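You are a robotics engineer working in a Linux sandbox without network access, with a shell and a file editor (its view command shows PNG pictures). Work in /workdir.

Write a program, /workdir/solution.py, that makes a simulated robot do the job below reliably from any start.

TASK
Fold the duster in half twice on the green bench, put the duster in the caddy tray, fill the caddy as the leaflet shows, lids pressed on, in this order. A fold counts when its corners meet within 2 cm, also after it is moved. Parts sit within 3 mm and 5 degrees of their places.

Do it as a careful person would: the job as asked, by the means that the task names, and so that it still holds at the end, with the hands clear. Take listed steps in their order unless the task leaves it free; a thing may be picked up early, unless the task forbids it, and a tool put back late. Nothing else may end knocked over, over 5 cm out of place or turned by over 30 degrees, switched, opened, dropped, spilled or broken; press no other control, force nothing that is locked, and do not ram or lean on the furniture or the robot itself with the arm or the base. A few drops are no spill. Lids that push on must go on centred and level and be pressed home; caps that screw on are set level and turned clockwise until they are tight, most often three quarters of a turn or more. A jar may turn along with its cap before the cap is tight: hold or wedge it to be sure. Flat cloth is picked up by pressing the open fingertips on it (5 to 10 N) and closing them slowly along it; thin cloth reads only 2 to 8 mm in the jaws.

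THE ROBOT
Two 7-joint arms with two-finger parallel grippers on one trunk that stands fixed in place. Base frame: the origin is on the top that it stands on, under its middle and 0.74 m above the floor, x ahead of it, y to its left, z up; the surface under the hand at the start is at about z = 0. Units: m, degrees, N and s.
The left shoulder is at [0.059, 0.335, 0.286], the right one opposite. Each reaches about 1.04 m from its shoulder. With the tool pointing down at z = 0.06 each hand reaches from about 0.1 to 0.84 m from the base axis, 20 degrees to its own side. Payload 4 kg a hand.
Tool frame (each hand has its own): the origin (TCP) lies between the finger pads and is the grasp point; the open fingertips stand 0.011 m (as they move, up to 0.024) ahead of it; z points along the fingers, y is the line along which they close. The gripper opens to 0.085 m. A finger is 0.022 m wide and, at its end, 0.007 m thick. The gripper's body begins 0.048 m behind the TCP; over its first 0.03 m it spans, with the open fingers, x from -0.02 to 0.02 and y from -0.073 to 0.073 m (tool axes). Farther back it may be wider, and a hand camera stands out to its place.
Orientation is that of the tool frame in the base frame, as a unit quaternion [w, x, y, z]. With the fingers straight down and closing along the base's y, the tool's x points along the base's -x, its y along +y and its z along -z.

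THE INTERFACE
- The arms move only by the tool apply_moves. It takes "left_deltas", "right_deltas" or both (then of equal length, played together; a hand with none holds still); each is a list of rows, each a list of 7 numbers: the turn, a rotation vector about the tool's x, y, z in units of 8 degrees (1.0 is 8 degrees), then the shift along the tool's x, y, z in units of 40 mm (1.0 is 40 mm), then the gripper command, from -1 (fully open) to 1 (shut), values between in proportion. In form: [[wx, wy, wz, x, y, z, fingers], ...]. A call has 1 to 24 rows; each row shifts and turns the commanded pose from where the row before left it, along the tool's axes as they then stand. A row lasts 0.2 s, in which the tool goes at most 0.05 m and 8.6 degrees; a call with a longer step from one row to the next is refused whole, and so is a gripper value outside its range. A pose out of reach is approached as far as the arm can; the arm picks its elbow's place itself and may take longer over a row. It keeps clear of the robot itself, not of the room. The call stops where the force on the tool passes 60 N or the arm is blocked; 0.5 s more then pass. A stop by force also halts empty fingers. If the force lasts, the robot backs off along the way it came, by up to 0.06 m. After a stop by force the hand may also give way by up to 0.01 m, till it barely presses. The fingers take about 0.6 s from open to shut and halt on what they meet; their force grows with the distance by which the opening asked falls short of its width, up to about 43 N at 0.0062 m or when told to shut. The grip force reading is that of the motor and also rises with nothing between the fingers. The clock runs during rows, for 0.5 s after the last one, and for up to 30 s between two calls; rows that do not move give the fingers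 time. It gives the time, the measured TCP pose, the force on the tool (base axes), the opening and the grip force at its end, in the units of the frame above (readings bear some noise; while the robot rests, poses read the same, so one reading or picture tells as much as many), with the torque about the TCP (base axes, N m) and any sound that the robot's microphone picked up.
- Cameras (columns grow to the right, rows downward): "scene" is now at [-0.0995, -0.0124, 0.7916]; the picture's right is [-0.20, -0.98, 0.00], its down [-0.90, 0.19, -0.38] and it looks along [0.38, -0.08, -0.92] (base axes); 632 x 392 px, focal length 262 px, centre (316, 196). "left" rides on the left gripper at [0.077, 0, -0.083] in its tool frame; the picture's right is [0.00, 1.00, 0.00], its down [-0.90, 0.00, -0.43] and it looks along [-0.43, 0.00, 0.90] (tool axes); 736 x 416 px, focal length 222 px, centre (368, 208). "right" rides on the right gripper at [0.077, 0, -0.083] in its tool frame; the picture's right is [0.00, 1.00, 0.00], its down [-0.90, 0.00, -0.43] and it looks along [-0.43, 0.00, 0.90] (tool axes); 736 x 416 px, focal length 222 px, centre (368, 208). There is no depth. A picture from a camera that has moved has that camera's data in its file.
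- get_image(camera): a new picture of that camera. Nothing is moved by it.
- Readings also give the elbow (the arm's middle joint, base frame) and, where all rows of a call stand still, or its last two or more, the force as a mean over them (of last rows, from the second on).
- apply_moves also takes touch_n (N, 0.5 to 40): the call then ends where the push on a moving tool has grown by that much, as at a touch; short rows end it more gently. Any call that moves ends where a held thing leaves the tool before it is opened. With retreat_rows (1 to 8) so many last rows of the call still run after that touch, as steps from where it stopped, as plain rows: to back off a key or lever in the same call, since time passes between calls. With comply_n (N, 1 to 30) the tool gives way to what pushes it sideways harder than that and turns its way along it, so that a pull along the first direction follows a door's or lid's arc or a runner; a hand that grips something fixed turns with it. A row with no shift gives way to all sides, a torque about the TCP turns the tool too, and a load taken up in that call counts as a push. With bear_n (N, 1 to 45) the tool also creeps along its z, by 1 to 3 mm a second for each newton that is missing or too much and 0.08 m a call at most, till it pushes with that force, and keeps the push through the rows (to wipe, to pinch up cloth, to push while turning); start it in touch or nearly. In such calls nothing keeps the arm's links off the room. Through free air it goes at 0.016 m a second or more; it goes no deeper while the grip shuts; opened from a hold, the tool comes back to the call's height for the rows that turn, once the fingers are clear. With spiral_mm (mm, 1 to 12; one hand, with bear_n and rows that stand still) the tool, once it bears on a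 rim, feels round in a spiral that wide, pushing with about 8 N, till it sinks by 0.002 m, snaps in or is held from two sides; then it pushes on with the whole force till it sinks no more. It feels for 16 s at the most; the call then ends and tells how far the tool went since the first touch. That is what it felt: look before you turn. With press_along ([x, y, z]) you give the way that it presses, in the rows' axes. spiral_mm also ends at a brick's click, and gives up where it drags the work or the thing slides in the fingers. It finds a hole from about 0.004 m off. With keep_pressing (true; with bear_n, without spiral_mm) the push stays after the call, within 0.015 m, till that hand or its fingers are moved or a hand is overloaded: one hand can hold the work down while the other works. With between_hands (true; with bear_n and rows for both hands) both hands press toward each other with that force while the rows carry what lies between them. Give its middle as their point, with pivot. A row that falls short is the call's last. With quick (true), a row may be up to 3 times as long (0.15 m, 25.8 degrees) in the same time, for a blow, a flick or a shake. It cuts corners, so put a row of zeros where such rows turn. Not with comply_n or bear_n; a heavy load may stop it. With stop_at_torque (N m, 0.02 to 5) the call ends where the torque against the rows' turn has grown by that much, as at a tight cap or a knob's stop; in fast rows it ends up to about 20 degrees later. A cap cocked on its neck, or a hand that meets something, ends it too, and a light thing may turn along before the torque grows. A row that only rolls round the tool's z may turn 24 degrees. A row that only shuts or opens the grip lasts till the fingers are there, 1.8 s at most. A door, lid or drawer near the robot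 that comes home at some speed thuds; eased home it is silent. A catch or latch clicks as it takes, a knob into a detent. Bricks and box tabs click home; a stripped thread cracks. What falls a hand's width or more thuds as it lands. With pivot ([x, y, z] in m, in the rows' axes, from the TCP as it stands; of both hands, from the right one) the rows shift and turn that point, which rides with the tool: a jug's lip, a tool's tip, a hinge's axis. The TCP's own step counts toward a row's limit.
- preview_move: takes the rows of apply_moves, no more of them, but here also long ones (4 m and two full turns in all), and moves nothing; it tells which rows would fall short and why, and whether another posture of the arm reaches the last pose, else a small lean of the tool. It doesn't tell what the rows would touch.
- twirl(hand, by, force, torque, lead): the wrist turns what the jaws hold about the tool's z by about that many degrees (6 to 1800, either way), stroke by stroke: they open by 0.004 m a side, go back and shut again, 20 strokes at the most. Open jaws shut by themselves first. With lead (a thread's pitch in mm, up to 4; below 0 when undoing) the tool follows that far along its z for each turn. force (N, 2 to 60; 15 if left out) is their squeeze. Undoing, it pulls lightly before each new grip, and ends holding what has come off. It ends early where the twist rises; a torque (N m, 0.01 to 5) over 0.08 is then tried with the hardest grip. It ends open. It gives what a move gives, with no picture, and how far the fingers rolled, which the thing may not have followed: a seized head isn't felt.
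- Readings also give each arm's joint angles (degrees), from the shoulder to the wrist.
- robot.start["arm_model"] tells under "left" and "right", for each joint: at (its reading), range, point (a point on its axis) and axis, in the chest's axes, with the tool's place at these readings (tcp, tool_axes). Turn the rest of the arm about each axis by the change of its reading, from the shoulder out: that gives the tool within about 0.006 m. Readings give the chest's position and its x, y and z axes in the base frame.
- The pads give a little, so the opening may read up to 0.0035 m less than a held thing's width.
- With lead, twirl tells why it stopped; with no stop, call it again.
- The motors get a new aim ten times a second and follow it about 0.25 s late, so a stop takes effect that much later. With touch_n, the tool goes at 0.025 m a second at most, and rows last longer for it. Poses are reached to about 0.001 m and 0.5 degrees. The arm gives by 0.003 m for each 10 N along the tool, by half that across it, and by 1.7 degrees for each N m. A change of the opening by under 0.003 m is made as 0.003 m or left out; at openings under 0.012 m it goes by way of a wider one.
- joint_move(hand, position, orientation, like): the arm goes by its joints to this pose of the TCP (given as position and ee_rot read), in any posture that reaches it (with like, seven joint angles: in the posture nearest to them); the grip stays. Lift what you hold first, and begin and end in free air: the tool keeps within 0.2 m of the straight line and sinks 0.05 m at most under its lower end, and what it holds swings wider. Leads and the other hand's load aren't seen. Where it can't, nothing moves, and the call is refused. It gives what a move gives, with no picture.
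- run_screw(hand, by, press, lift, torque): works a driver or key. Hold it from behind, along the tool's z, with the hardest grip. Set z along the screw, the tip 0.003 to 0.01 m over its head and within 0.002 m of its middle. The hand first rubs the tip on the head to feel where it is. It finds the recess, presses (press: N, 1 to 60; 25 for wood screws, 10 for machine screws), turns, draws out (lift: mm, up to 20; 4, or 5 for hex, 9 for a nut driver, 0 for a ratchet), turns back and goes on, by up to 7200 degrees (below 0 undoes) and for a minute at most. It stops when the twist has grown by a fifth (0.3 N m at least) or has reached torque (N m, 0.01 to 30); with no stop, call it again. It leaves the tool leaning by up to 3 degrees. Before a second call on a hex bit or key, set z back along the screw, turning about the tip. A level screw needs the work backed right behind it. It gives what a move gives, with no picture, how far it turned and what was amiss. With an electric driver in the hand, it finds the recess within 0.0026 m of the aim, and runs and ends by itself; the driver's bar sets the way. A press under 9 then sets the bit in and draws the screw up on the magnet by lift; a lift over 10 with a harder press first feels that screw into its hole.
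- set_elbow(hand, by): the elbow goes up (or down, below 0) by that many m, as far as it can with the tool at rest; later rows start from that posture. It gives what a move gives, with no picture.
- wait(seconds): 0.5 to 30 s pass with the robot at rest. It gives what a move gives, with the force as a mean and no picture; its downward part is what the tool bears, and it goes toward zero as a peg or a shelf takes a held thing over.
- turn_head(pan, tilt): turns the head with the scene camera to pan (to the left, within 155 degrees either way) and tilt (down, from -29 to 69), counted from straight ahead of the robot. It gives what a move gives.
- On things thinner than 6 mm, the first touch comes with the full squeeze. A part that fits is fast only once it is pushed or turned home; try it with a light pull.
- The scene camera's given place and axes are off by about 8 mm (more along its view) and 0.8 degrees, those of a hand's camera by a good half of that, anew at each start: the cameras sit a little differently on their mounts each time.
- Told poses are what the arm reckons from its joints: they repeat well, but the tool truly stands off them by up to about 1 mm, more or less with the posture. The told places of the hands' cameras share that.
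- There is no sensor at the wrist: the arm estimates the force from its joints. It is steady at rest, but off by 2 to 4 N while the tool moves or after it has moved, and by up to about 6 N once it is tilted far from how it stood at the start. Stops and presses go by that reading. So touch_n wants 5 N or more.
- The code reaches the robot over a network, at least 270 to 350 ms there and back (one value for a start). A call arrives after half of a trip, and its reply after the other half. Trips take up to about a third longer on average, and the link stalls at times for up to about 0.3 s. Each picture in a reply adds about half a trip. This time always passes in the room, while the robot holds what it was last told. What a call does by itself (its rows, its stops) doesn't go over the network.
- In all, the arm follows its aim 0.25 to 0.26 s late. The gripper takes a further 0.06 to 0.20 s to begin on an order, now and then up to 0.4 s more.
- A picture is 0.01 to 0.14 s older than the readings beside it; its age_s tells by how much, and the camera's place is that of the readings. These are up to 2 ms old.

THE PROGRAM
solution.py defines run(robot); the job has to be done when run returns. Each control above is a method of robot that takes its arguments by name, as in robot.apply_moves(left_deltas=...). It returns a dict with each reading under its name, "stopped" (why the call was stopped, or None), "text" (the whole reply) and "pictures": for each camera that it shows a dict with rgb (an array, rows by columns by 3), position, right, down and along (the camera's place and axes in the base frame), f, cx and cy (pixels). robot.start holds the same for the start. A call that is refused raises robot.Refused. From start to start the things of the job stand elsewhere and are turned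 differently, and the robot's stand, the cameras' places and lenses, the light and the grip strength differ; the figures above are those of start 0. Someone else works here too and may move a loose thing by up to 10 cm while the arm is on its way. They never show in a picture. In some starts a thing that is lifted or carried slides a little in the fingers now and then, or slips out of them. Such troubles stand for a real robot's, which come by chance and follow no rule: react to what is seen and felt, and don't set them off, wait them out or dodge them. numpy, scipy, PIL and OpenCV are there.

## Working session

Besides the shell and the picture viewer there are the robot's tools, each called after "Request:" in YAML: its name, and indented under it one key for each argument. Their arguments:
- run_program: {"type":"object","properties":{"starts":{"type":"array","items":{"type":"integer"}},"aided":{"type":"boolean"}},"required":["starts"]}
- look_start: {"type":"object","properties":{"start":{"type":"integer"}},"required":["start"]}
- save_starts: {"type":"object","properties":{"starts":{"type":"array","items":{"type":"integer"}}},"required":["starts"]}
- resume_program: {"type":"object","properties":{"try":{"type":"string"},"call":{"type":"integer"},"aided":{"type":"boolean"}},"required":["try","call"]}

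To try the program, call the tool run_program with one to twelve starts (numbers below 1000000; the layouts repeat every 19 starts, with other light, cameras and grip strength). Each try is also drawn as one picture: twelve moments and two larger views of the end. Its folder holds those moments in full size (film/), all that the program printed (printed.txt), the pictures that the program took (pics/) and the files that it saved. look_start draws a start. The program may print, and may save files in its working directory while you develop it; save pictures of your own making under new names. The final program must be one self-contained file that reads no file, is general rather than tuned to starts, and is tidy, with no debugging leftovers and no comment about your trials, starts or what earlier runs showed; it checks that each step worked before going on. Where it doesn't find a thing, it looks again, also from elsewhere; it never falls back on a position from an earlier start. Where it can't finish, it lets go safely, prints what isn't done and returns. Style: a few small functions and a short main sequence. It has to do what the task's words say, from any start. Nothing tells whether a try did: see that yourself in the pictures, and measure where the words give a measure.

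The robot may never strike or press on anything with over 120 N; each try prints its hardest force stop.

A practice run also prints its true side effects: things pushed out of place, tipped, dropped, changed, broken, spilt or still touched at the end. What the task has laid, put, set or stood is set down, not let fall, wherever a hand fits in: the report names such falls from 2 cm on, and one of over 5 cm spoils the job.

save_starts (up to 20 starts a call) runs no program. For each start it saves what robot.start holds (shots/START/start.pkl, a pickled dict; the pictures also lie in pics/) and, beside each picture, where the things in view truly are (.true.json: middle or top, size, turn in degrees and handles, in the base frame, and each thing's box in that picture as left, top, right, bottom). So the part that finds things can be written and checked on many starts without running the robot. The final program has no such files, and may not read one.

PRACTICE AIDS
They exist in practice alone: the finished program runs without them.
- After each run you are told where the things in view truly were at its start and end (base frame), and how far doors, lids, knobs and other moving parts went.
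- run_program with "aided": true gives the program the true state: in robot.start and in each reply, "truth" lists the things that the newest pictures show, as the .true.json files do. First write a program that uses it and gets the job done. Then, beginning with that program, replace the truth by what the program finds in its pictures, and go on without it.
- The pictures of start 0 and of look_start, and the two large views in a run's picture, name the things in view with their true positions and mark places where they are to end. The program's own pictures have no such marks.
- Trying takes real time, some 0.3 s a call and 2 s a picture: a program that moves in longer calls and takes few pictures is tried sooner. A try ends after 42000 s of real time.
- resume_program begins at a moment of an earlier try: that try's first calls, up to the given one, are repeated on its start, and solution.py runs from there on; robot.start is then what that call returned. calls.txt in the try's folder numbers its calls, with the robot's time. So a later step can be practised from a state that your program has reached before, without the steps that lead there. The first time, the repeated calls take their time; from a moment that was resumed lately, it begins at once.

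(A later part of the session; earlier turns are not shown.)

Request:
run_program:
  starts: [58,69,73,75,77,88,92,94,96,107,111,113]
  aided: true

```text
start 58: the program ran to its end; ended at 758 s after 349 calls; force stops 0; side effects: none; picture: runs/047_start58/film.png
truly, at the start (base frame, m): duster middle [0.392, 0.361, 0.022], its own corners [[0.322, 0.299, 0.005], [0.308, 0.386, 0.001], [0.439, 0.337, 0.025], [0.439, 0.268, 0.001]], 20% lying open; green bench top [0.325, -0.135, 0.0], turned 90.0 degrees; caddy tray top [0.365, -0.078, 0.018], turned 90.0 degrees; small oil bottle middle [0.414, -0.489, 0.015], turned 2.0 degrees; small cleaner bottle middle [0.264, -0.383, 0.053], turned -104.0 degrees; small cream bottle middle [0.31, -0.395, 0.053], turned -90.0 degrees; polish tin middle [0.184, 0.043, 0.021], turned -31.0 degrees; polish tin middle [0.175, -0.051, 0.026], turned -46.0 degrees; shine brush middle [0.185, -0.407, 0.028], turned -102.0 degrees; polish knob middle [0.26, -0.432, 0.035], turned 76.0 degrees; polish lid middle [0.192, -0.315, 0.017], turned -172.0 degrees; polish lid middle [0.178, -0.169, 0.017], turned -65.0 degrees; care caddy middle [0.365, -0.157, 0.026], turned -90.0 degrees; caddy board middle [0.315, -0.205, 0.006], turned -90.0 degrees; caddy leaflet middle [0.593, -0.259, 0.133], turned -90.0 degrees
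truly, at the end (base frame, m): duster middle [0.653, 0.351, 0.018], its own corners [[0.623, 0.302, 0.001], [0.62, 0.395, 0.001], [0.667, 0.29, 0.001], [0.623, 0.31, 0.005]], 16% lying open; green bench top [0.325, -0.135, 0.0], turned 90.0 degrees; caddy tray top [0.365, -0.078, 0.018], turned 90.0 degrees; small oil bottle middle [0.414, -0.489, 0.015], turned 2.0 degrees; small cleaner bottle middle [0.264, -0.383, 0.053], turned -104.0 degrees; small cream bottle middle [0.31, -0.395, 0.053], turned -90.0 degrees; polish tin middle [0.184, 0.043, 0.021], turned -31.0 degrees; polish tin middle [0.175, -0.051, 0.026], turned -46.0 degrees; shine brush middle [0.185, -0.407, 0.028], turned -102.0 degrees; polish knob middle [0.26, -0.432, 0.035], turned 76.0 degrees; polish lid middle [0.192, -0.315, 0.017], turned -172.0 degrees; polish lid middle [0.178, -0.169, 0.017], turned -65.0 degrees; care caddy middle [0.365, -0.157, 0.026], turned -90.0 degrees; caddy board middle [0.315, -0.205, 0.006], turned -90.0 degrees; caddy leaflet middle [0.593, -0.259, 0.133], turned -90.0 degrees; leather coin purse middle [0.355, 0.546, 0.008], turned -4.0 degrees
truly, parts that move: brown mailer right inner wall turns from 90 (shut) to 0 (open) degrees: 0 at the start, 0 to 0 on the way, 0 at the end; brown mailer right lid wing turns from 90 (shut) to 0 (open) degrees: 0 at the start, 0 to 0 on the way, 0 at the end; brown mailer right back ear turns from 90 (shut) to 0 (open) degrees: 0 at the start, 0 to 0 on the way, 0 at the end; brown mailer right outer wall turns from 90 (shut) to 0 (open) degrees: -0 at the start, -0 to -0 on the way, -0 at the end; brown mailer right wall top turns from 90 (shut) to 0 (open) degrees: 0 at the start, 0 to 0 on the way, 0 at the end
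duster: the fingers closed on nothing; trying again
duster: stopped in row 6 (left hand): the held thing left the tool; the commanded pose is now the measured one; trying again

start 69: the program ran to its end; ended at 529 s after 250 calls; force stops 0; side effects: none; picture: runs/047_start69/film.png
truly, at the start (base frame, m): duster middle [0.398, 0.289, 0.018], its own corners [[0.33, 0.22, 0.01], [0.308, 0.315, 0.005], [0.453, 0.268, 0.025], [0.455, 0.212, 0.001]], 21% lying open; green bench top [0.375, -0.185, 0.0], turned 90.0 degrees; caddy tray top [0.415, -0.128, 0.018], turned 90.0 degrees; small cleaner bottle middle [0.499, -0.549, 0.015], turned -180.0 degrees; small cream bottle middle [0.346, -0.538, 0.015], turned 178.0 degrees; polish tin middle [0.25, -0.06, 0.026], turned -90.0 degrees; polish tin middle [0.25, -0.145, 0.026], turned -90.0 degrees; shine brush middle [0.237, -0.427, 0.028], turned -90.0 degrees; polish knob middle [0.409, -0.53, 0.014], turned 6.0 degrees; polish lid middle [0.218, -0.314, 0.017], turned 170.0 degrees; polish lid middle [0.219, -0.219, 0.017], turned 100.0 degrees; care caddy middle [0.415, -0.207, 0.026], turned -90.0 degrees; caddy board middle [0.365, -0.255, 0.006], turned -90.0 degrees; caddy leaflet middle [0.649, -0.196, 0.133], turned -88.0 degrees
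truly, at the end (base frame, m): duster middle [0.485, 0.23, 0.002], its own corners [[0.569, 0.413, 0.001], [0.662, 0.137, 0.004], [0.466, 0.069, 0.003], [0.378, 0.347, 0.004]], 85% lying open; green bench top [0.375, -0.185, 0.0], turned 90.0 degrees; caddy tray top [0.415, -0.128, 0.018], turned 90.0 degrees; small oil bottle middle [0.221, -0.546, 0.015], turned 180.0 degrees; small cleaner bottle middle [0.499, -0.549, 0.015], turned -180.0 degrees; small cream bottle middle [0.346, -0.538, 0.015], turned 178.0 degrees; polish tin middle [0.25, -0.06, 0.026], turned -90.0 degrees; polish tin middle [0.25, -0.145, 0.026], turned -90.0 degrees; shine brush middle [0.237, -0.427, 0.028], turned -90.0 degrees; polish knob middle [0.409, -0.53, 0.014], turned 6.0 degrees; polish lid middle [0.218, -0.314, 0.017], turned 170.0 degrees; polish lid middle [0.219, -0.219, 0.017], turned 100.0 degrees; care caddy middle [0.415, -0.207, 0.026], turned -90.0 degrees; caddy board middle [0.365, -0.255, 0.006], turned -90.0 degrees; caddy leaflet middle [0.649, -0.196, 0.133], turned -88.0 degrees; leather coin purse middle [0.405, 0.496, 0.008], turned -4.0 degrees
truly, parts that move: brown mailer right inner wall turns from 90 (shut) to 0 (open) degrees: 0 at the start, 0 to 0 on the way, 0 at the end

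start 73: the program ran to its end; ended at 578 s after 273 calls; force stops 0; side effects: none; picture: runs/047_start73/film.png
truly, at the start (base frame, m): duster middle [0.372, 0.397, 0.021], its own corners [[0.32, 0.367, 0.001], [0.292, 0.436, 0.003], [0.402, 0.368, 0.029], [0.413, 0.305, 0.001]], 20% lying open; green bench top [0.375, -0.085, 0.0], turned 90.0 degrees; caddy tray top [0.415, -0.028, 0.018], turned 90.0 degrees; small oil bottle middle [0.309, -0.325, 0.053], turned 101.0 degrees; small cleaner bottle middle [0.486, -0.442, 0.015], turned -179.0 degrees; small cream bottle middle [0.36, -0.345, 0.053], turned -90.0 degrees; polish tin middle [0.196, 0.053, 0.023], turned 125.0 degrees; polish tin middle [0.25, -0.045, 0.026], turned -90.0 degrees; shine brush middle [0.206, -0.399, 0.025], turned 26.0 degrees; polish knob middle [0.363, -0.438, 0.014], turned -10.0 degrees; polish lid middle [0.25, -0.217, 0.017], turned 90.0 degrees; polish lid middle [0.226, -0.139, 0.017], turned -116.0 degrees; care caddy middle [0.415, -0.107, 0.026], turned -90.0 degrees; caddy leaflet middle [0.663, -0.095, 0.133], turned -87.0 degrees; caddy board middle [0.365, -0.155, 0.006], turned -90.0 degrees
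truly, at the end (base frame, m): duster middle [0.428, 0.25, 0.002], its own corners [[0.268, 0.115, 0.003], [0.563, 0.112, 0.004], [0.586, 0.387, 0.004], [0.294, 0.405, 0.003]], 98% lying open; green bench top [0.375, -0.085, 0.0], turned 90.0 degrees; caddy tray top [0.415, -0.028, 0.018], turned 90.0 degrees; small oil bottle middle [0.309, -0.325, 0.053], turned 101.0 degrees; small cleaner bottle middle [0.486, -0.442, 0.015], turned -179.0 degrees; small cream bottle middle [0.36, -0.345, 0.053], turned -90.0 degrees; polish tin middle [0.196, 0.053, 0.023], turned 125.0 degrees; polish tin middle [0.25, -0.045, 0.026], turned -90.0 degrees; shine brush middle [0.206, -0.399, 0.025], turned 26.0 degrees; polish knob middle [0.363, -0.438, 0.014], turned -10.0 degrees; polish lid middle [0.25, -0.217, 0.017], turned 90.0 degrees; polish lid middle [0.226, -0.139, 0.017], turned -116.0 degrees; care caddy middle [0.415, -0.107, 0.026], turned -90.0 degrees; caddy board middle [0.365, -0.155, 0.006], turned -90.0 degrees; caddy leaflet middle [0.663, -0.095, 0.133], turned -87.0 degrees
truly, parts that move: brown mailer right inner wall turns from 90 (shut) to 0 (open) degrees: 0 at the start, 0 to 0 on the way, 0 at the end; brown mailer right wall top turns from 90 (shut) to 0 (open) degrees: 0 at the start, 0 to 0 on the way, 0 at the end; brown mailer right outer wall turns from 90 (shut) to 0 (open) degrees: -0 at the start, -0 to -0 on the way, -0 at the end; brown mailer right lid wing turns from 90 (shut) to 0 (open) degrees: 0 at the start, 0 to 0 on the way, 0 at the end
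duster: the duster is not in the fingers; trying again

start 75: the program ran to its end; ended at 507 s after 232 calls; force stops 0; side effects: none; picture: runs/047_start75/film.png
truly, at the start (base frame, m): duster middle [0.341, 0.354, 0.02], its own corners [[0.29, 0.325, 0.001], [0.259, 0.388, 0.008], [0.353, 0.327, 0.05], [0.395, 0.26, 0.001]], 20% lying open; green bench top [0.375, -0.135, 0.0], turned 90.0 degrees; caddy tray top [0.415, -0.078, 0.018], turned 90.0 degrees; small oil bottle middle [0.391, -0.481, 0.015], turned 0.0 degrees; small cleaner bottle middle [0.509, -0.429, 0.053], turned -2.0 degrees; small cream bottle middle [0.413, -0.37, 0.053], turned 23.0 degrees; polish tin middle [0.219, -0.016, 0.026], turned 172.0 degrees; polish tin middle [0.211, -0.095, 0.026], turned 57.0 degrees; shine brush middle [0.2, -0.347, 0.027], turned -177.0 degrees; polish knob middle [0.297, -0.395, 0.035], turned -90.0 degrees; polish lid middle [0.25, -0.267, 0.017], turned 90.0 degrees; polish lid middle [0.207, -0.188, 0.017], turned 166.0 degrees; care caddy middle [0.415, -0.157, 0.026], turned -90.0 degrees; caddy leaflet middle [0.671, -0.203, 0.133], turned -87.0 degrees; caddy board middle [0.365, -0.205, 0.006], turned -90.0 degrees
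truly, at the end (base frame, m): duster middle [0.344, 0.165, 0.004], its own corners [[0.27, 0.235, 0.006], [0.279, 0.238, 0.005], [0.289, 0.241, 0.001], [0.273, 0.232, 0.002]], 27% lying open; green bench top [0.375, -0.135, 0.0], turned 90.0 degrees; caddy tray top [0.415, -0.078, 0.018], turned 90.0 degrees; small oil bottle middle [0.391, -0.481, 0.015], turned 0.0 degrees; small cleaner bottle middle [0.509, -0.429, 0.053], turned -2.0 degrees; small cream bottle middle [0.413, -0.37, 0.053], turned 23.0 degrees; polish tin middle [0.219, -0.016, 0.026], turned 172.0 degrees; polish tin middle [0.211, -0.095, 0.026], turned 57.0 degrees; shine brush middle [0.2, -0.347, 0.027], turned -177.0 degrees; polish knob middle [0.297, -0.395, 0.035], turned -90.0 degrees; polish lid middle [0.25, -0.267, 0.017], turned 90.0 degrees; polish lid middle [0.207, -0.188, 0.017], turned 166.0 degrees; care caddy middle [0.415, -0.157, 0.026], turned -90.0 degrees; caddy board middle [0.365, -0.205, 0.006], turned -90.0 degrees; caddy leaflet middle [0.671, -0.203, 0.133], turned -87.0 degrees
truly, parts that move: brown mailer right lid wing turns from 90 (shut) to 0 (open) degrees: 0 at the start, 0 to 0 on the way, 0 at the end; brown mailer right inner wall turns from 90 (shut) to 0 (open) degrees: 0 at the start, 0 to 0 on the way, 0 at the end; brown mailer right wall top turns from 90 (shut) to 0 (open) degrees: 0 at the start, 0 to 0 on the way, 0 at the end; brown mailer right outer wall turns from 90 (shut) to 0 (open) degrees: -0 at the start, -0 to -0 on the way, -0 at the end; brown mailer right back ear turns from 90 (shut) to 0 (open) degrees: 0 at the start, 0 to 0 on the way, 0 at the end

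start 77: the program ran to its end; ended at 589 s after 263 calls; force stops 0; side effects: none; picture: runs/047_start77/film.png
truly, at the start (base frame, m): duster middle [0.391, 0.361, 0.022], its own corners [[0.322, 0.299, 0.005], [0.308, 0.387, 0.001], [0.439, 0.337, 0.025], [0.438, 0.268, 0.001]], 20% lying open; green bench top [0.325, -0.135, 0.0], turned 90.0 degrees; caddy tray top [0.365, -0.078, 0.018], turned 90.0 degrees; small oil bottle middle [0.414, -0.489, 0.015], turned 2.0 degrees; small cleaner bottle middle [0.264, -0.383, 0.053], turned -104.0 degrees; small cream bottle middle [0.31, -0.395, 0.053], turned -90.0 degrees; polish tin middle [0.184, 0.043, 0.021], turned -31.0 degrees; polish tin middle [0.175, -0.051, 0.026], turned -46.0 degrees; shine brush middle [0.185, -0.407, 0.028], turned -102.0 degrees; polish knob middle [0.26, -0.432, 0.035], turned 76.0 degrees; polish lid middle [0.192, -0.315, 0.017], turned -172.0 degrees; polish lid middle [0.178, -0.169, 0.017], turned -65.0 degrees; care caddy middle [0.365, -0.157, 0.026], turned -90.0 degrees; caddy board middle [0.315, -0.205, 0.006], turned -90.0 degrees; caddy leaflet middle [0.593, -0.259, 0.133], turned -90.0 degrees
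truly, at the end (base frame, m): duster middle [0.384, 0.15, 0.008], its own corners [[0.28, 0.107, 0.001], [0.296, 0.171, 0.001], [0.519, 0.093, 0.001], [0.345, 0.189, 0.014]], 40% lying open; green bench top [0.325, -0.135, 0.0], turned 90.0 degrees; caddy tray top [0.365, -0.078, 0.018], turned 90.0 degrees; small oil bottle middle [0.414, -0.489, 0.015], turned 2.0 degrees; small cleaner bottle middle [0.264, -0.383, 0.053], turned -104.0 degrees; small cream bottle middle [0.31, -0.395, 0.053], turned -90.0 degrees; polish tin middle [0.184, 0.043, 0.021], turned -31.0 degrees; polish tin middle [0.175, -0.051, 0.026], turned -46.0 degrees; shine brush middle [0.185, -0.407, 0.028], turned -102.0 degrees; polish knob middle [0.26, -0.432, 0.035], turned 76.0 degrees; polish lid middle [0.192, -0.315, 0.017], turned -172.0 degrees; polish lid middle [0.178, -0.169, 0.017], turned -65.0 degrees; care caddy middle [0.365, -0.157, 0.026], turned -90.0 degrees; caddy board middle [0.315, -0.205, 0.006], turned -90.0 degrees; caddy leaflet middle [0.593, -0.259, 0.133], turned -90.0 degrees
truly, parts that move: brown mailer right back ear turns from 90 (shut) to 0 (open) degrees: 0 at the start, 0 to 0 on the way, 0 at the end; brown mailer right inner wall turns from 90 (shut) to 0 (open) degrees: 0 at the start, 0 to 0 on the way, 0 at the end; brown mailer right wall top turns from 90 (shut) to 0 (open) degrees: 0 at the start, 0 to 0 on the way, 0 at the end; brown mailer right outer wall turns from 90 (shut) to 0 (open) degrees: -0 at the start, -0 to -0 on the way, -0 at the end

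start 88: the program ran to its end; ended at 602 s after 270 calls; force stops 0; side effects: none; picture: runs/047_start88/film.png
truly, at the start (base frame, m): duster middle [0.398, 0.289, 0.018], its own corners [[0.33, 0.22, 0.01], [0.308, 0.315, 0.005], [0.453, 0.268, 0.025], [0.455, 0.212, 0.001]], 21% lying open; green bench top [0.375, -0.185, 0.0], turned 90.0 degrees; caddy tray top [0.415, -0.128, 0.018], turned 90.0 degrees; small oil bottle middle [0.221, -0.546, 0.015], turned 180.0 degrees; small cleaner bottle middle [0.499, -0.549, 0.015], turned -180.0 degrees; small cream bottle middle [0.346, -0.538, 0.015], turned 178.0 degrees; polish tin middle [0.25, -0.06, 0.026], turned -90.0 degrees; polish tin middle [0.25, -0.145, 0.026], turned -90.0 degrees; shine brush middle [0.237, -0.427, 0.028], turned -90.0 degrees; polish knob middle [0.409, -0.53, 0.014], turned 6.0 degrees; polish lid middle [0.218, -0.314, 0.017], turned 170.0 degrees; polish lid middle [0.219, -0.219, 0.017], turned 100.0 degrees; care caddy middle [0.415, -0.207, 0.026], turned -90.0 degrees; caddy board middle [0.365, -0.255, 0.006], turned -90.0 degrees; caddy leaflet middle [0.649, -0.196, 0.133], turned -88.0 degrees
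truly, at the end (base frame, m): duster middle [0.392, 0.168, 0.011], its own corners [[0.544, 0.177, 0.001], [0.318, 0.102, 0.001], [0.256, 0.181, 0.001], [0.44, 0.117, 0.003]], 37% lying open; green bench top [0.375, -0.185, 0.0], turned 90.0 degrees; caddy tray top [0.415, -0.128, 0.018], turned 90.0 degrees; small oil bottle middle [0.221, -0.546, 0.015], turned 180.0 degrees; small cleaner bottle middle [0.499, -0.549, 0.015], turned -180.0 degrees; small cream bottle middle [0.346, -0.538, 0.015], turned 178.0 degrees; polish tin middle [0.25, -0.06, 0.026], turned -90.0 degrees; polish tin middle [0.25, -0.145, 0.026], turned -90.0 degrees; shine brush middle [0.237, -0.427, 0.028], turned -90.0 degrees; polish knob middle [0.409, -0.53, 0.014], turned 6.0 degrees; polish lid middle [0.218, -0.314, 0.017], turned 170.0 degrees; polish lid middle [0.219, -0.219, 0.017], turned 100.0 degrees; care caddy middle [0.415, -0.207, 0.026], turned -90.0 degrees; caddy board middle [0.365, -0.255, 0.006], turned -90.0 degrees; caddy leaflet middle [0.649, -0.196, 0.133], turned -88.0 degrees; balm tin middle [0.275, 0.496, 0.008], turned -85.0 degrees
truly, parts that move: brown mailer right inner wall turns from 90 (shut) to 0 (open) degrees: 0 at the start, 0 to 0 on the way, 0 at the end; brown mailer right lid wing turns from 90 (shut) to 0 (open) degrees: 0 at the start, 0 to 0 on the way, 0 at the end; brown mailer right outer wall turns from 90 (shut) to 0 (open) degrees: -0 at the start, -0 to -0 on the way, -0 at the end

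start 92: the program ran to its end; ended at 544 s after 278 calls; force stops 0; side effects: none; picture: runs/047_start92/film.png
truly, at the start (base frame, m): duster middle [0.372, 0.397, 0.021], its own corners [[0.32, 0.367, 0.001], [0.292, 0.436, 0.003], [0.402, 0.368, 0.029], [0.413, 0.305, 0.001]], 20% lying open; green bench top [0.375, -0.085, 0.0], turned 90.0 degrees; caddy tray top [0.415, -0.028, 0.018], turned 90.0 degrees; small oil bottle middle [0.309, -0.325, 0.053], turned 101.0 degrees; small cleaner bottle middle [0.486, -0.442, 0.015], turned -179.0 degrees; small cream bottle middle [0.36, -0.345, 0.053], turned -90.0 degrees; polish tin middle [0.196, 0.053, 0.023], turned 125.0 degrees; polish tin middle [0.25, -0.045, 0.026], turned -90.0 degrees; shine brush middle [0.206, -0.399, 0.025], turned 26.0 degrees; polish knob middle [0.363, -0.438, 0.014], turned -10.0 degrees; polish lid middle [0.25, -0.217, 0.017], turned 90.0 degrees; polish lid middle [0.226, -0.139, 0.017], turned -116.0 degrees; care caddy middle [0.415, -0.107, 0.026], turned -90.0 degrees; caddy board middle [0.365, -0.155, 0.006], turned -90.0 degrees; caddy leaflet middle [0.663, -0.095, 0.133], turned -87.0 degrees
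truly, at the end (base frame, m): duster middle [0.399, 0.244, 0.002], its own corners [[0.241, 0.104, 0.001], [0.534, 0.094, 0.001], [0.555, 0.385, 0.005], [0.263, 0.401, 0.001]], 100% lying open; green bench top [0.375, -0.085, 0.0], turned 90.0 degrees; caddy tray top [0.415, -0.028, 0.018], turned 90.0 degrees; small oil bottle middle [0.309, -0.325, 0.053], turned 101.0 degrees; small cleaner bottle middle [0.486, -0.442, 0.015], turned -179.0 degrees; small cream bottle middle [0.36, -0.345, 0.053], turned -90.0 degrees; polish tin middle [0.196, 0.053, 0.023], turned 125.0 degrees; polish tin middle [0.25, -0.045, 0.026], turned -90.0 degrees; shine brush middle [0.206, -0.399, 0.025], turned 26.0 degrees; polish knob middle [0.363, -0.438, 0.014], turned -10.0 degrees; polish lid middle [0.25, -0.217, 0.017], turned 90.0 degrees; polish lid middle [0.226, -0.139, 0.017], turned -116.0 degrees; care caddy middle [0.415, -0.107, 0.026], turned -90.0 degrees; caddy board middle [0.365, -0.155, 0.006], turned -90.0 degrees; caddy leaflet middle [0.663, -0.095, 0.133], turned -87.0 degrees
truly, parts that move: brown mailer right lid wing turns from 90 (shut) to 0 (open) degrees: 0 at the start, 0 to 0 on the way, 0 at the end; brown mailer right inner wall turns from 90 (shut) to 0 (open) degrees: 0 at the start, 0 to 0 on the way, 0 at the end
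duster: stopped in row 12 (left hand): the held thing left the tool; the commanded pose is now the measured one; trying again

start 94: the program ran to its end; ended at 570 s after 280 calls; force stops 0; side effects: none; picture: runs/047_start94/film.png
truly, at the start (base frame, m): duster middle [0.341, 0.354, 0.02], its own corners [[0.29, 0.325, 0.001], [0.259, 0.388, 0.008], [0.353, 0.327, 0.05], [0.395, 0.26, 0.001]], 20% lying open; green bench top [0.375, -0.135, 0.0], turned 90.0 degrees; caddy tray top [0.415, -0.078, 0.018], turned 90.0 degrees; small oil bottle middle [0.391, -0.481, 0.015], turned 0.0 degrees; small cleaner bottle middle [0.509, -0.429, 0.053], turned -2.0 degrees; small cream bottle middle [0.413, -0.37, 0.053], turned 23.0 degrees; polish tin middle [0.219, -0.016, 0.026], turned 172.0 degrees; polish tin middle [0.211, -0.095, 0.026], turned 57.0 degrees; shine brush middle [0.2, -0.347, 0.027], turned -177.0 degrees; polish knob middle [0.297, -0.395, 0.035], turned -90.0 degrees; polish lid middle [0.25, -0.267, 0.017], turned 90.0 degrees; polish lid middle [0.207, -0.188, 0.017], turned 166.0 degrees; caddy leaflet middle [0.671, -0.203, 0.133], turned -87.0 degrees; care caddy middle [0.415, -0.157, 0.026], turned -90.0 degrees; caddy board middle [0.365, -0.205, 0.006], turned -90.0 degrees
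truly, at the end (base frame, m): duster middle [0.449, 0.303, 0.004], its own corners [[0.335, 0.152, 0.001], [0.323, 0.399, 0.001], [0.577, 0.457, 0.001], [0.573, 0.178, 0.001]], 84% lying open; green bench top [0.375, -0.135, 0.0], turned 90.0 degrees; caddy tray top [0.415, -0.078, 0.018], turned 90.0 degrees; polish tin middle [0.219, -0.016, 0.026], turned 172.0 degrees; polish tin middle [0.211, -0.095, 0.026], turned 57.0 degrees; shine brush middle [0.2, -0.347, 0.027], turned -177.0 degrees; polish lid middle [0.25, -0.267, 0.017], turned 90.0 degrees; polish lid middle [0.207, -0.188, 0.017], turned 166.0 degrees; leather coin purse middle [0.405, 0.546, 0.008], turned -4.0 degrees; balm tin middle [0.275, 0.546, 0.008], turned -85.0 degrees; brown mailer right inner wall middle [0.277, 0.642, 0.002], turned to 0.0 degrees (shut 90.0, open 0.0); brown mailer right wall top middle [0.277, 0.681, 0.002], turned to 0.0 degrees (shut 90.0, open 0.0); brown mailer right outer wall middle [0.277, 0.721, 0.002], turned to -0.0 degrees (shut 90.0, open 0.0); brown mailer right back ear middle [0.368, 0.736, 0.002], turned to 0.0 degrees (shut 90.0, open 0.0); brown mailer right lid wing middle [0.461, 0.742, 0.002], turned to 0.0 degrees (shut 90.0, open 0.0); care caddy middle [0.415, -0.157, 0.026], turned -90.0 degrees
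truly, parts that move: brown mailer right inner wall turns from 90 (shut) to 0 (open) degrees: 0 at the start, 0 to 0 on the way, 0 at the end; brown mailer right wall top turns from 90 (shut) to 0 (open) degrees: 0 at the start, 0 to 0 on the way, 0 at the end; brown mailer right lid wing turns from 90 (shut) to 0 (open) degrees: 0 at the start, 0 to 0 on the way, 0 at the end; brown mailer right outer wall turns from 90 (shut) to 0 (open) degrees: -0 at the start, -0 to -0 on the way, -0 at the end; brown mailer right back ear turns from 90 (shut) to 0 (open) degrees: 0 at the start, 0 to 0 on the way, 0 at the end

start 96: the program ran to its end; ended at 456 s after 203 calls; force stops 0; side effects: none; picture: runs/047_start96/film.png
truly, at the start (base frame, m): duster middle [0.391, 0.361, 0.022], its own corners [[0.322, 0.299, 0.005], [0.308, 0.387, 0.001], [0.439, 0.337, 0.025], [0.438, 0.268, 0.001]], 20% lying open; green bench top [0.325, -0.135, 0.0], turned 90.0 degrees; caddy tray top [0.365, -0.078, 0.018], turned 90.0 degrees; small oil bottle middle [0.414, -0.489, 0.015], turned 2.0 degrees; small cleaner bottle middle [0.264, -0.383, 0.053], turned -104.0 degrees; small cream bottle middle [0.31, -0.395, 0.053], turned -90.0 degrees; polish tin middle [0.184, 0.043, 0.021], turned -31.0 degrees; polish tin middle [0.175, -0.051, 0.026], turned -46.0 degrees; shine brush middle [0.185, -0.407, 0.028], turned -102.0 degrees; polish knob middle [0.26, -0.432, 0.035], turned 76.0 degrees; polish lid middle [0.192, -0.315, 0.017], turned -172.0 degrees; polish lid middle [0.178, -0.169, 0.017], turned -65.0 degrees; care caddy middle [0.365, -0.157, 0.026], turned -90.0 degrees; caddy board middle [0.315, -0.205, 0.006], turned -90.0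 degrees; caddy leaflet middle [0.593, -0.259, 0.133], turned -90.0 degrees
truly, at the end (base frame, m): duster middle [0.316, 0.163, 0.004], its own corners [[0.248, 0.239, 0.003], [0.261, 0.236, 0.001], [0.245, 0.234, 0.001], [0.241, 0.232, 0.003]], 27% lying open; green bench top [0.325, -0.135, 0.0], turned 90.0 degrees; caddy tray top [0.365, -0.078, 0.018], turned 90.0 degrees; small oil bottle middle [0.414, -0.489, 0.015], turned 2.0 degrees; small cleaner bottle middle [0.264, -0.383, 0.053], turned -104.0 degrees; small cream bottle middle [0.31, -0.395, 0.053], turned -90.0 degrees; polish tin middle [0.184, 0.043, 0.021], turned -31.0 degrees; polish tin middle [0.175, -0.051, 0.026], turned -46.0 degrees; shine brush middle [0.185, -0.407, 0.028], turned -102.0 degrees; polish knob middle [0.26, -0.432, 0.035], turned 76.0 degrees; polish lid middle [0.192, -0.315, 0.017], turned -172.0 degrees; polish lid middle [0.178, -0.169, 0.017], turned -65.0 degrees; care caddy middle [0.365, -0.157, 0.026], turned -90.0 degrees; caddy board middle [0.315, -0.205, 0.006], turned -90.0 degrees; caddy leaflet middle [0.593, -0.259, 0.133], turned -90.0 degrees
truly, parts that move: brown mailer right inner wall turns from 90 (shut) to 0 (open) degrees: 0 at the start, 0 to 0 on the way, 0 at the end; brown mailer right lid wing turns from 90 (shut) to 0 (open) degrees: 0 at the start, 0 to 0 on the way, 0 at the end; brown mailer right outer wall turns from 90 (shut) to 0 (open) degrees: -0 at the start, -0 to -0 on the way, -0 at the end; brown mailer right front ear turns from 90 (shut) to 0 (open) degrees: -0 at the start, -0 to -0 on the way, -0 at the end; brown mailer right wall top turns from 90 (shut) to 0 (open) degrees: 0 at the start, 0 to 0 on the way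, 0 at the end

start 107: the program ran to its end; ended at 573 s after 282 calls; force stops 0; side effects: none; picture: runs/047_start107/film.png
truly, at the start (base frame, m): duster middle [0.398, 0.289, 0.018], its own corners [[0.33, 0.22, 0.01], [0.308, 0.315, 0.005], [0.453, 0.268, 0.025], [0.455, 0.212, 0.001]], 21% lying open; green bench top [0.375, -0.185, 0.0], turned 90.0 degrees; caddy tray top [0.415, -0.128, 0.018], turned 90.0 degrees; small oil bottle middle [0.221, -0.546, 0.015], turned 180.0 degrees; small cleaner bottle middle [0.499, -0.549, 0.015], turned -180.0 degrees; small cream bottle middle [0.346, -0.538, 0.015], turned 178.0 degrees; polish tin middle [0.25, -0.06, 0.026], turned -90.0 degrees; polish tin middle [0.25, -0.145, 0.026], turned -90.0 degrees; shine brush middle [0.237, -0.427, 0.028], turned -90.0 degrees; polish knob middle [0.409, -0.53, 0.014], turned 6.0 degrees; polish lid middle [0.218, -0.314, 0.017], turned 170.0 degrees; polish lid middle [0.219, -0.219, 0.017], turned 100.0 degrees; care caddy middle [0.415, -0.207, 0.026], turned -90.0 degrees; caddy board middle [0.365, -0.255, 0.006], turned -90.0 degrees; caddy leaflet middle [0.649, -0.196, 0.133], turned -88.0 degrees
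truly, at the end (base frame, m): duster middle [0.342, 0.114, 0.004], its own corners [[0.269, 0.184, 0.005], [0.274, 0.183, 0.002], [0.285, 0.189, 0.001], [0.274, 0.185, 0.007]], 26% lying open; green bench top [0.375, -0.185, 0.0], turned 90.0 degrees; caddy tray top [0.415, -0.128, 0.018], turned 90.0 degrees; small oil bottle middle [0.221, -0.546, 0.015], turned 180.0 degrees; small cleaner bottle middle [0.499, -0.549, 0.015], turned -180.0 degrees; small cream bottle middle [0.346, -0.538, 0.015], turned 178.0 degrees; polish tin middle [0.25, -0.06, 0.026], turned -90.0 degrees; polish tin middle [0.25, -0.145, 0.026], turned -90.0 degrees; shine brush middle [0.237, -0.427, 0.028], turned -90.0 degrees; polish knob middle [0.409, -0.53, 0.014], turned 6.0 degrees; polish lid middle [0.218, -0.314, 0.017], turned 170.0 degrees; polish lid middle [0.219, -0.219, 0.017], turned 100.0 degrees; care caddy middle [0.415, -0.207, 0.026], turned -90.0 degrees; caddy board middle [0.365, -0.255, 0.006], turned -90.0 degrees; caddy leaflet middle [0.649, -0.196, 0.133], turned -88.0 degrees
truly, parts that move: brown mailer right inner wall turns from 90 (shut) to 0 (open) degrees: 0 at the start, 0 to 0 on the way, 0 at the end; brown mailer right outer wall turns from 90 (shut) to 0 (open) degrees: -0 at the start, -0 to -0 on the way, -0 at the end; brown mailer right lid wing turns from 90 (shut) to 0 (open) degrees: 0 at the start, 0 to 0 on the way, 0 at the end; brown mailer right wall top turns from 90 (shut) to 0 (open) degrees: 0 at the start, 0 to 0 on the way, 0 at the end

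start 111: the program ran to its end; ended at 381 s after 172 calls; force stops 0; side effects: none; picture: runs/047_start111/film.png
truly, at the start (base frame, m): duster middle [0.372, 0.397, 0.021], its own corners [[0.32, 0.367, 0.001], [0.292, 0.436, 0.003], [0.402, 0.367, 0.029], [0.413, 0.305, 0.001]], 20% lying open; green bench top [0.375, -0.085, 0.0], turned 90.0 degrees; caddy tray top [0.415, -0.028, 0.018], turned 90.0 degrees; small oil bottle middle [0.309, -0.325, 0.053], turned 101.0 degrees; small cleaner bottle middle [0.486, -0.442, 0.015], turned -179.0 degrees; small cream bottle middle [0.36, -0.345, 0.053], turned -90.0 degrees; polish tin middle [0.196, 0.053, 0.023], turned 125.0 degrees; polish tin middle [0.25, -0.045, 0.026], turned -90.0 degrees; shine brush middle [0.206, -0.399, 0.025], turned 26.0 degrees; polish knob middle [0.363, -0.439, 0.014], turned -10.0 degrees; polish lid middle [0.25, -0.217, 0.017], turned 90.0 degrees; polish lid middle [0.226, -0.139, 0.017], turned -116.0 degrees; care caddy middle [0.415, -0.107, 0.026], turned -90.0 degrees; caddy board middle [0.365, -0.155, 0.006], turned -90.0 degrees; caddy leaflet middle [0.663, -0.096, 0.133], turned -87.0 degrees
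truly, at the end (base frame, m): duster middle [0.346, 0.222, 0.004], its own corners [[0.29, 0.297, 0.001], [0.277, 0.29, 0.001], [0.277, 0.302, 0.002], [0.287, 0.298, 0.006]], 27% lying open; green bench top [0.375, -0.085, 0.0], turned 90.0 degrees; caddy tray top [0.415, -0.028, 0.018], turned 90.0 degrees; small oil bottle middle [0.309, -0.325, 0.053], turned 101.0 degrees; small cleaner bottle middle [0.486, -0.442, 0.015], turned -179.0 degrees; small cream bottle middle [0.36, -0.345, 0.053], turned -90.0 degrees; polish tin middle [0.196, 0.053, 0.023], turned 125.0 degrees; polish tin middle [0.25, -0.045, 0.026], turned -90.0 degrees; shine brush middle [0.206, -0.399, 0.025], turned 26.0 degrees; polish knob middle [0.363, -0.439, 0.014], turned -10.0 degrees; polish lid middle [0.25, -0.217, 0.017], turned 90.0 degrees; polish lid middle [0.226, -0.139, 0.017], turned -116.0 degrees; care caddy middle [0.415, -0.107, 0.026], turned -90.0 degrees; caddy board middle [0.365, -0.155, 0.006], turned -90.0 degrees; caddy leaflet middle [0.663, -0.096, 0.133], turned -87.0 degrees
truly, parts that move: brown mailer right inner wall turns from 90 (shut) to 0 (open) degrees: 0 at the start, 0 to 0 on the way, 0 at the end; brown mailer right wall top turns from 90 (shut) to 0 (open) degrees: 0 at the start, 0 to 0 on the way, 0 at the end

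start 113: the program ran to its end; ended at 336 s after 158 calls; force stops 0; side effects: none; picture: runs/047_start113/film.png
truly, at the start (base frame, m): duster middle [0.341, 0.354, 0.02], its own corners [[0.29, 0.325, 0.001], [0.259, 0.388, 0.008], [0.353, 0.327, 0.05], [0.395, 0.26, 0.001]], 20% lying open; green bench top [0.375, -0.135, 0.0], turned 90.0 degrees; caddy tray top [0.415, -0.078, 0.018], turned 90.0 degrees; small oil bottle middle [0.391, -0.481, 0.015], turned 0.0 degrees; small cleaner bottle middle [0.509, -0.429, 0.053], turned -2.0 degrees; small cream bottle middle [0.413, -0.37, 0.053], turned 23.0 degrees; polish tin middle [0.219, -0.016, 0.026], turned 172.0 degrees; polish tin middle [0.211, -0.095, 0.026], turned 57.0 degrees; shine brush middle [0.2, -0.347, 0.027], turned -177.0 degrees; polish knob middle [0.297, -0.395, 0.035], turned -90.0 degrees; polish lid middle [0.25, -0.267, 0.017], turned 90.0 degrees; polish lid middle [0.207, -0.188, 0.017], turned 166.0 degrees; care caddy middle [0.415, -0.157, 0.026], turned -90.0 degrees; caddy board middle [0.365, -0.205, 0.006], turned -90.0 degrees; caddy leaflet middle [0.671, -0.203, 0.133], turned -87.0 degrees
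truly, at the end (base frame, m): duster middle [0.343, 0.169, 0.004], its own corners [[0.282, 0.24, 0.001], [0.273, 0.236, 0.001], [0.269, 0.243, 0.005], [0.283, 0.243, 0.008]], 26% lying open; green bench top [0.375, -0.135, 0.0], turned 90.0 degrees; caddy tray top [0.415, -0.078, 0.018], turned 90.0 degrees; small oil bottle middle [0.391, -0.481, 0.015], turned 0.0 degrees; small cleaner bottle middle [0.509, -0.429, 0.053], turned -2.0 degrees; small cream bottle middle [0.413, -0.37, 0.053], turned 23.0 degrees; polish tin middle [0.219, -0.016, 0.026], turned 172.0 degrees; polish tin middle [0.211, -0.095, 0.026], turned 57.0 degrees; shine brush middle [0.2, -0.347, 0.027], turned -177.0 degrees; polish knob middle [0.297, -0.395, 0.035], turned -90.0 degrees; polish lid middle [0.25, -0.267, 0.017], turned 90.0 degrees; polish lid middle [0.207, -0.188, 0.017], turned 166.0 degrees; care caddy middle [0.415, -0.157, 0.026], turned -90.0 degrees; caddy board middle [0.365, -0.205, 0.006], turned -90.0 degrees; caddy leaflet middle [0.671, -0.203, 0.133], turned -87.0 degrees
truly, parts that move: brown mailer right inner wall turns from 90 (shut) to 0 (open) degrees: 0 at the start, 0 to 0 on the way, 0 at the end; brown mailer right wall top turns from 90 (shut) to 0 (open) degrees: 0 at the start, 0 to 0 on the way, 0 at the end
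```

```bash
cd /workdir && python3 dev/seq.py 047 | cut -c1-330; for s in 58 69 73 75 96 107 111 113; do echo == $s; grep -A5 "ACT P" runs/047_start$s/log.txt | cut -c9-150 | grep "shut\|laid"; done
```

```text
58 33:.2 P0 s11+[60,20] 64:.43 d 80:.52 d 95:.73 d 114:.79 d 129:.99hhhh 159:L2g[17,5] regripl 216:g41 d 231:g42 !empty 247:g43 d 262:g42 s8-[92,40] 291:.25 d 309:L4g206 s10-[84,80] !slip 340:.16 d
69 30:.21 P0 H[84] 47:.31 d 62:.32 H[52] 78:.34 d 93:.36 H[52] 109:.34 d 124:.36 H[28] 140:.44 d 155:.55 d 170:.62 d 185:.61 d 200:.63 d 215:.63 s22F-[44,48] 240:.83-hh- d
73 31:.2 P0 !duster is not in 50:.2 d 65:.41 d 81:.51 d 96:.53 s20-[61,23] 123:.82-hh- d 138:.92hhh- d 153:.91hhh- d 168:.94hhh- d 183:.94hhh- SF-[23,23] 207:.84-hh- d 222:.84-hh- S+[23,23] 248:.84hhhh d 263:.87hhhh d
75 28:.2 P0 48:.37 d 62:.49 d 78:.51 s12+[48,44] 108:.5 d 123:.71 d 138:.87hh-h d 153:.92hhhh d 172:1.0hhhh 197:L2g[8,6] 232:L4g21
77 31:.2 P1 H[51] 47:.28 d 61:.34 d 75:.41 d 89:.46 d 104:.44 s6+[35,29] 133:.36 d 148:.42 d 163:.42 s24+[35,32] 191:.39 d 206:.4 H[35] 222:.43 d 237:.42 H[19] 253:.4 d
88 30:.21 P1 50:.28 d 65:.29 s14+[53,61] 94:.31 d 109:.34 H[61] 125:.25 d 140:.27 H[53] 156:.31 d 172:.31 H[67] 188:.28 d 203:.32 d 218:.33 s7-[57,71] 246:.29 d 261:.37 d
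92 32:.2 P1 !slip 51:.22 d 66:.4 d 81:.5 d 96:.48 s18-[32,36] 122:.81hh-- d 138:.92hhh- d 153:.91hhh- d 168:.93hhh- d 183:.92hhh- SF-[32,32] 208:.84-hh- d 223:.85-hh- S+[32,20] 249:.87hhhh d 269:.97hhhh d
94 31:.2 P1 52:.26 d 67:.31 d 82:.32 H[19] 98:.42 d 113:.43 S+[48,29] 139:.62 d 154:.9hhh d 169:.97hhh d 184:.96hhh d 203:.97hhh d 218:.97hhh s23F+[19,19] 243:.8 d 258:.81h--- s23-[29,29]
96 34:.2 P2 s11+[60,19] 65:.33 d 80:.37 d 95:.47 d 110:.73 d 125:.88hhhh d 140:.98hhhh 168:L2g[3,5] 203:L4g20
107 32:.21 P2 52:.46 d 67:.86hh- d 82:.87hh- d 97:.87hhh- d 112:.89hhh- SF-[28,36] 135:.8 d 150:.82-hh- S+[36,40] 176:.82hhhh d 192:.81hhhh d 207:.87hhhh d 223:.99hhhh 247:L2g[6,5] 282:L4g17
111 31:.2 P2 51:.45 d 68:.88hh-hh d 83:.91hh-h d 98:.94hh-h d 113:.98hhhh 137:L2g[10,5] 172:L4g15
113 28:.2 P2 48:.42 d 65:.71 d 80:.96hhhh d 99:1.0hhhh 123:L2g[5,8] 158:L4g14
== 58
  shut 47 [(0.006, 0), (0.002, 9)]
== 69
  shut 36 [(0.0084, 1)]
== 73
    shut 37 [0.0] [[-77,-15,1],[-105,53,1],[-6,-1,15],[30,-50,4]]
== 75
    shut 34 [0.002] [[-64,-18,1],[-95,44,7],[0,-5,56],[41,-84,1]]
    laid 40 [0.002] [[-224,-120,1],[-255,-29,2],[3,1,22],[-30,-122,1]]
== 96
  shut 48 [(0.006, 0), (0.0019, 8)]
== 107
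    shut 38 [0.0024] [[-116,-59,12],[-138,37,5],[6,-8,30],[10,-75,1]]
    laid 44 [0.0024] [[-282,-169,1],[-278,-34,1],[7,5,23],[-118,-177,5]]
== 111
    shut 37 [0.0014] [[-78,-11,1],[-106,58,1],[4,-10,16],[12,-73,1]]
    laid 43 [0.0014] [[-313,-31,19],[-279,-34,1],[10,8,5],[-139,-196,1]]
== 113
    shut 34 [0.0021] [[-63,-14,1],[-94,48,7],[0,-14,49],[42,-79,1]]
    laid 40 [0.0021] [[-322,-6,12],[-280,-7,2],[10,8,18],[-106,-159,1]]
```

```bash
cd /workdir && cat > dev/mk_first.py <<'EOF'
# cache of first overviews (cropped), all recorded runs from 030 on
import sys; sys.path.insert(0,'/workdir/dev')
from views import *
import pickle
out=[]
for run in sorted(glob.glob('runs/03[5-9]_start*')+glob.glob('runs/04[0-267]_start*')):
    if not os.path.exists(run+'/log.txt'): continue
    L=open(run+'/log.txt').read()
    if 'calibrate left' not in L or 'open' not in L: continue
    r,L=opened(run); n=int(re.findall(r'VIEW (\d+)',L)[0]); P,d=pair(r,n)
    if d is None: continue
    s=int(run.split('start')[1])
    out.append(dict(key=f'{run[5:8]}_{s}',layout=s%19,corners=np.array(d['own_corners']),centre=np.array(d['centre']),open=d['lies_open'],pics=[(np.float16(p.rgb),p.camera,p.focal,p.centre,p.free) for p in P]))
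pickle.dump(out,open('/tmp/first.pkl','wb')); print(len(out),np.bincount([d['layout'] for d in out]))
EOF
python3 dev/mk_first.py; cat > dev/t_v2.py <<'EOF'
from t_v import *
D=pickle.load(open('/tmp/first.pkl','rb')); ims=[]
for lay in (12,16,1,18):
  for d in [d for d in D if d['layout']==lay][-3:-1]:
    P=[Picture(np.float32(a),*r) for a,*r in d['pics']]; V=TopView(P,d['centre']); c=d['corners'][2]
    for p in P:
        red=redness(p); q=p.on_level(p.project(c),H); st=np.arange(.06,-.06,-.0004); g=q+np.stack(np.meshgrid(st,st,[0],indexing='ij'),-1)[:,:,0]
        im=cv2.cvtColor((sample(red,p.project(g))*400).clip(0,255).astype(np.uint8),cv2.COLOR_GRAY2BGR); px=lambda P:tuple(((.06-(P-q)[[1,0]])/.0004).astype(int))
        for s,o,a,w in vees(p,V):
            if s>.6:
                for t in (a,a+w): cv2.line(im,px(o),px(o+.01*heading(t)),(0,0,255),1)
                cv2.putText(im,f'{s:.2f}',px(o),0,.4,(0,255,0),1)
        cv2.circle(im,px(q),2,(255,0,255),-1); cv2.putText(im,d['key']+f' L{lay}',(3,12),0,.42,(255,255,255),1); ims.append(im)
cv2.imwrite('v/a.png',grid(ims,4))
EOF
cd dev && python3 - <<'EOF'
import os; os.chdir('/workdir'); import sys; sys.path.insert(0,'dev'); exec(open('dev/t_v2.py').read())
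EOF
```

```text
90 [ 3  8  2  7  3  3  3  2  2  3  2  2 15  3  1  1 13  1 16]
```

View /workdir/v/a.png

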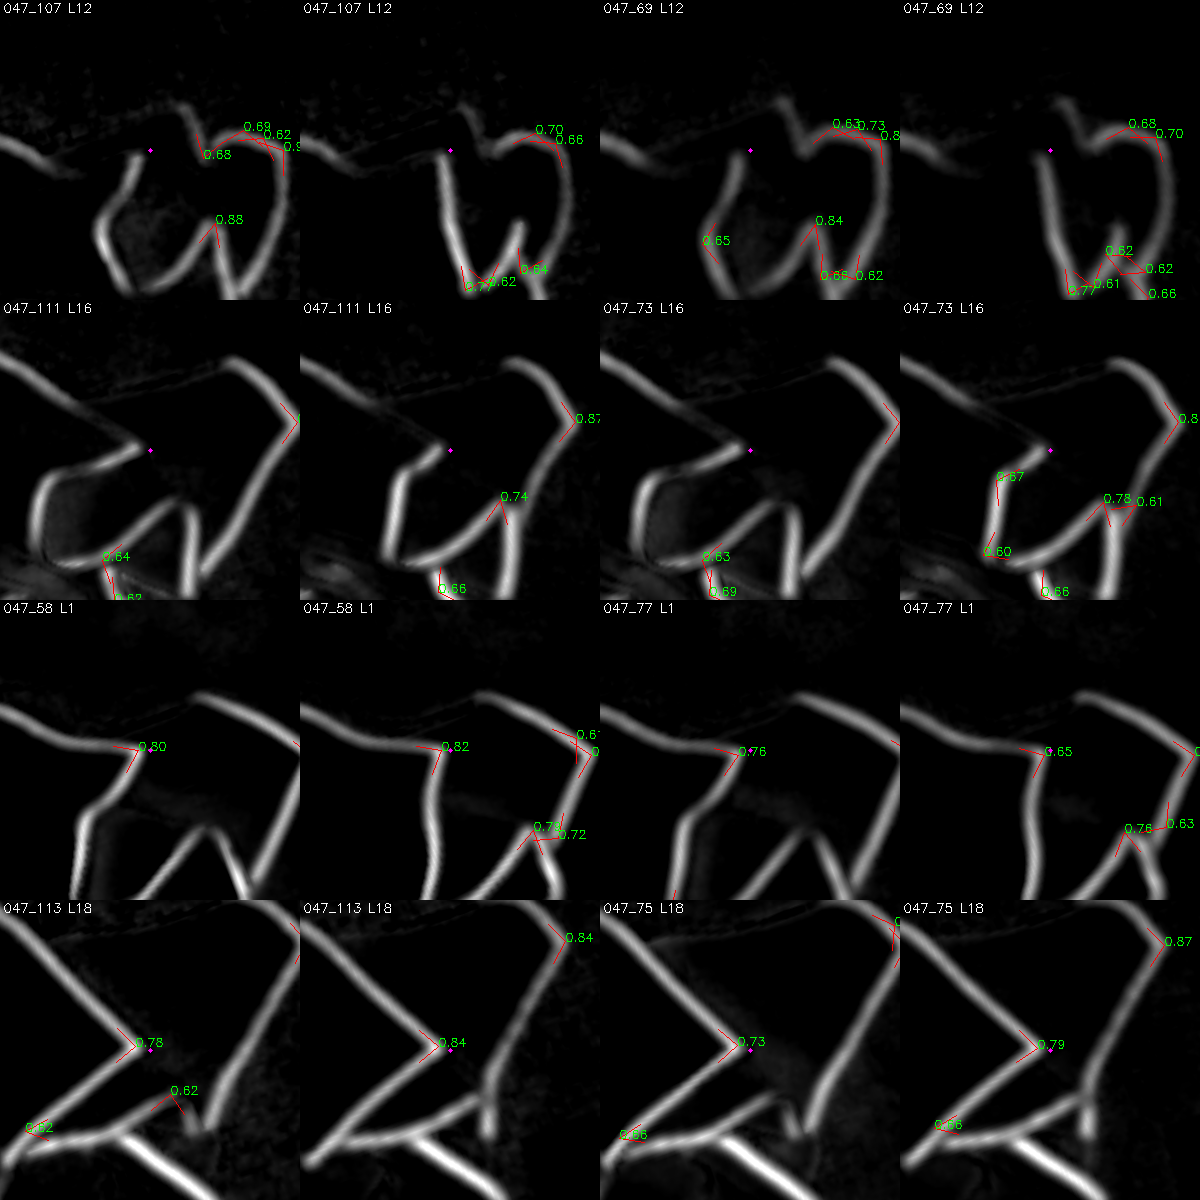

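```bash
cd /workdir && cat > dev/t_v3.py <<'EOF'
import sys; sys.path.insert(0,'/workdir/dev')
from views import *
from t_v import redness
out=[]
for run in ('042_start392','042_start415','042_start381','042_start417'):
    r,L=opened('runs/'+run); n=int(re.findall(r'VIEW (\d+)',L)[0]); P,d=pair(r,n); c=np.array(d['own_corners'][2])
    i=[i for i,x in enumerate(r.shots) if x['cam']=='left' and x['call']>n][0]; p=r.pic(i); print(run,((p.camera[:3,3]-c)*1000).round(),[((q.camera[:3,3]-c)*1000).round() for q in P])
    st=np.arange(.07,-.07,-.0005); g=c+np.stack(np.meshgrid(st,st,[0],indexing='ij'),-1)[:,:,0]
    out.append(sample(bgr(p),p.project(g)).astype(np.uint8)); out.append(cv2.cvtColor((sample(redness(p),p.project(g))*400).clip(0,255).astype(np.uint8),cv2.COLOR_GRAY2BGR))
cv2.imwrite('v/a.png',grid(out,4))
EOF
python3 dev/t_v3.py
```

```text
042_start392 [ 53.   6. 141.] [array([-18., -34., 328.]), array([-20.,  86., 329.])]
042_start415 [ 81.  -8. 143.] [array([ 22., -11., 330.]), array([ 24., 109., 331.])]
042_start381 [ 66. -14. 147.] [array([  0., -11., 334.]), array([  1., 109., 334.])]
042_start417 [103.  -6. 114.] [array([ 29., -21., 300.]), array([ 30., 100., 300.])]
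```

View /workdir/v/a.png

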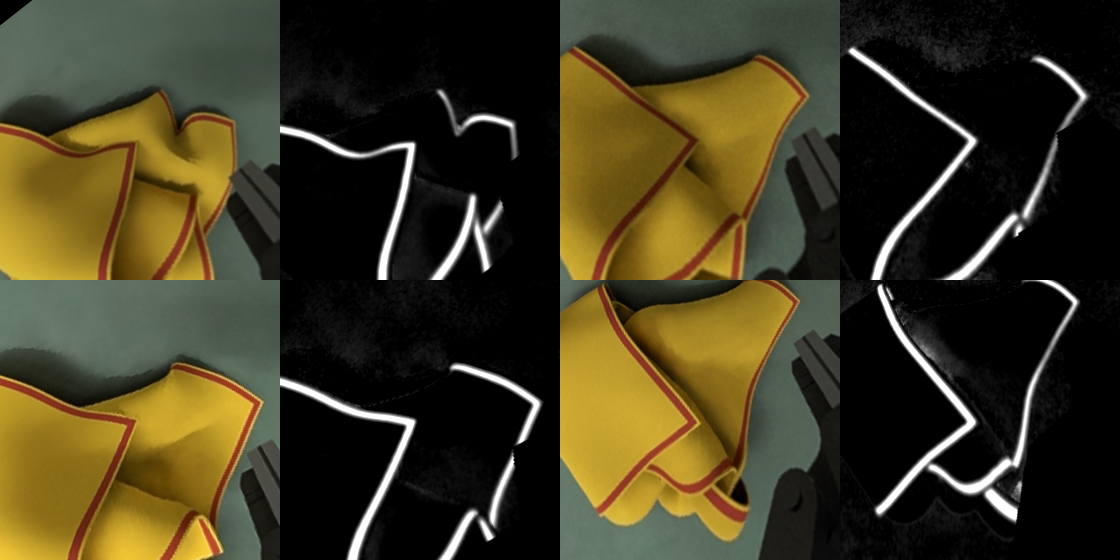

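```bash
cd /workdir && python3 dev/views.py 047 5 0.6 107:52,67,82,97,112 111:51,68,83,98,113 113:48,65,80,99,123; grep -h "drag" runs/047_start1{07,11,13}/log.txt | cut -c9- | tr '\n' ';' | cut -c1-700
```

```text
  drag [380,414] [280,230];  drag [559,261] [656,215];  drag [274,222] [250,215];  drag [532,233] [625,215];  drag [523,514] [650,560];  drag [327,309] [280,230];  drag [591,308] [660,218];  drag [572,601] [643,580];  drag [572,328] [660,246];  drag [339,296] [279,215];  drag [470,520] [650,560];  drag [339,363] [280,230];  drag [521,384] [420,230];  drag [311,514] [250,580];  drag [638,408] [650,350];  drag [408,214] [280,230];  drag [553,423] [420,230];  drag [592,326] [660,281];  drag [567,547] [650,560];
```

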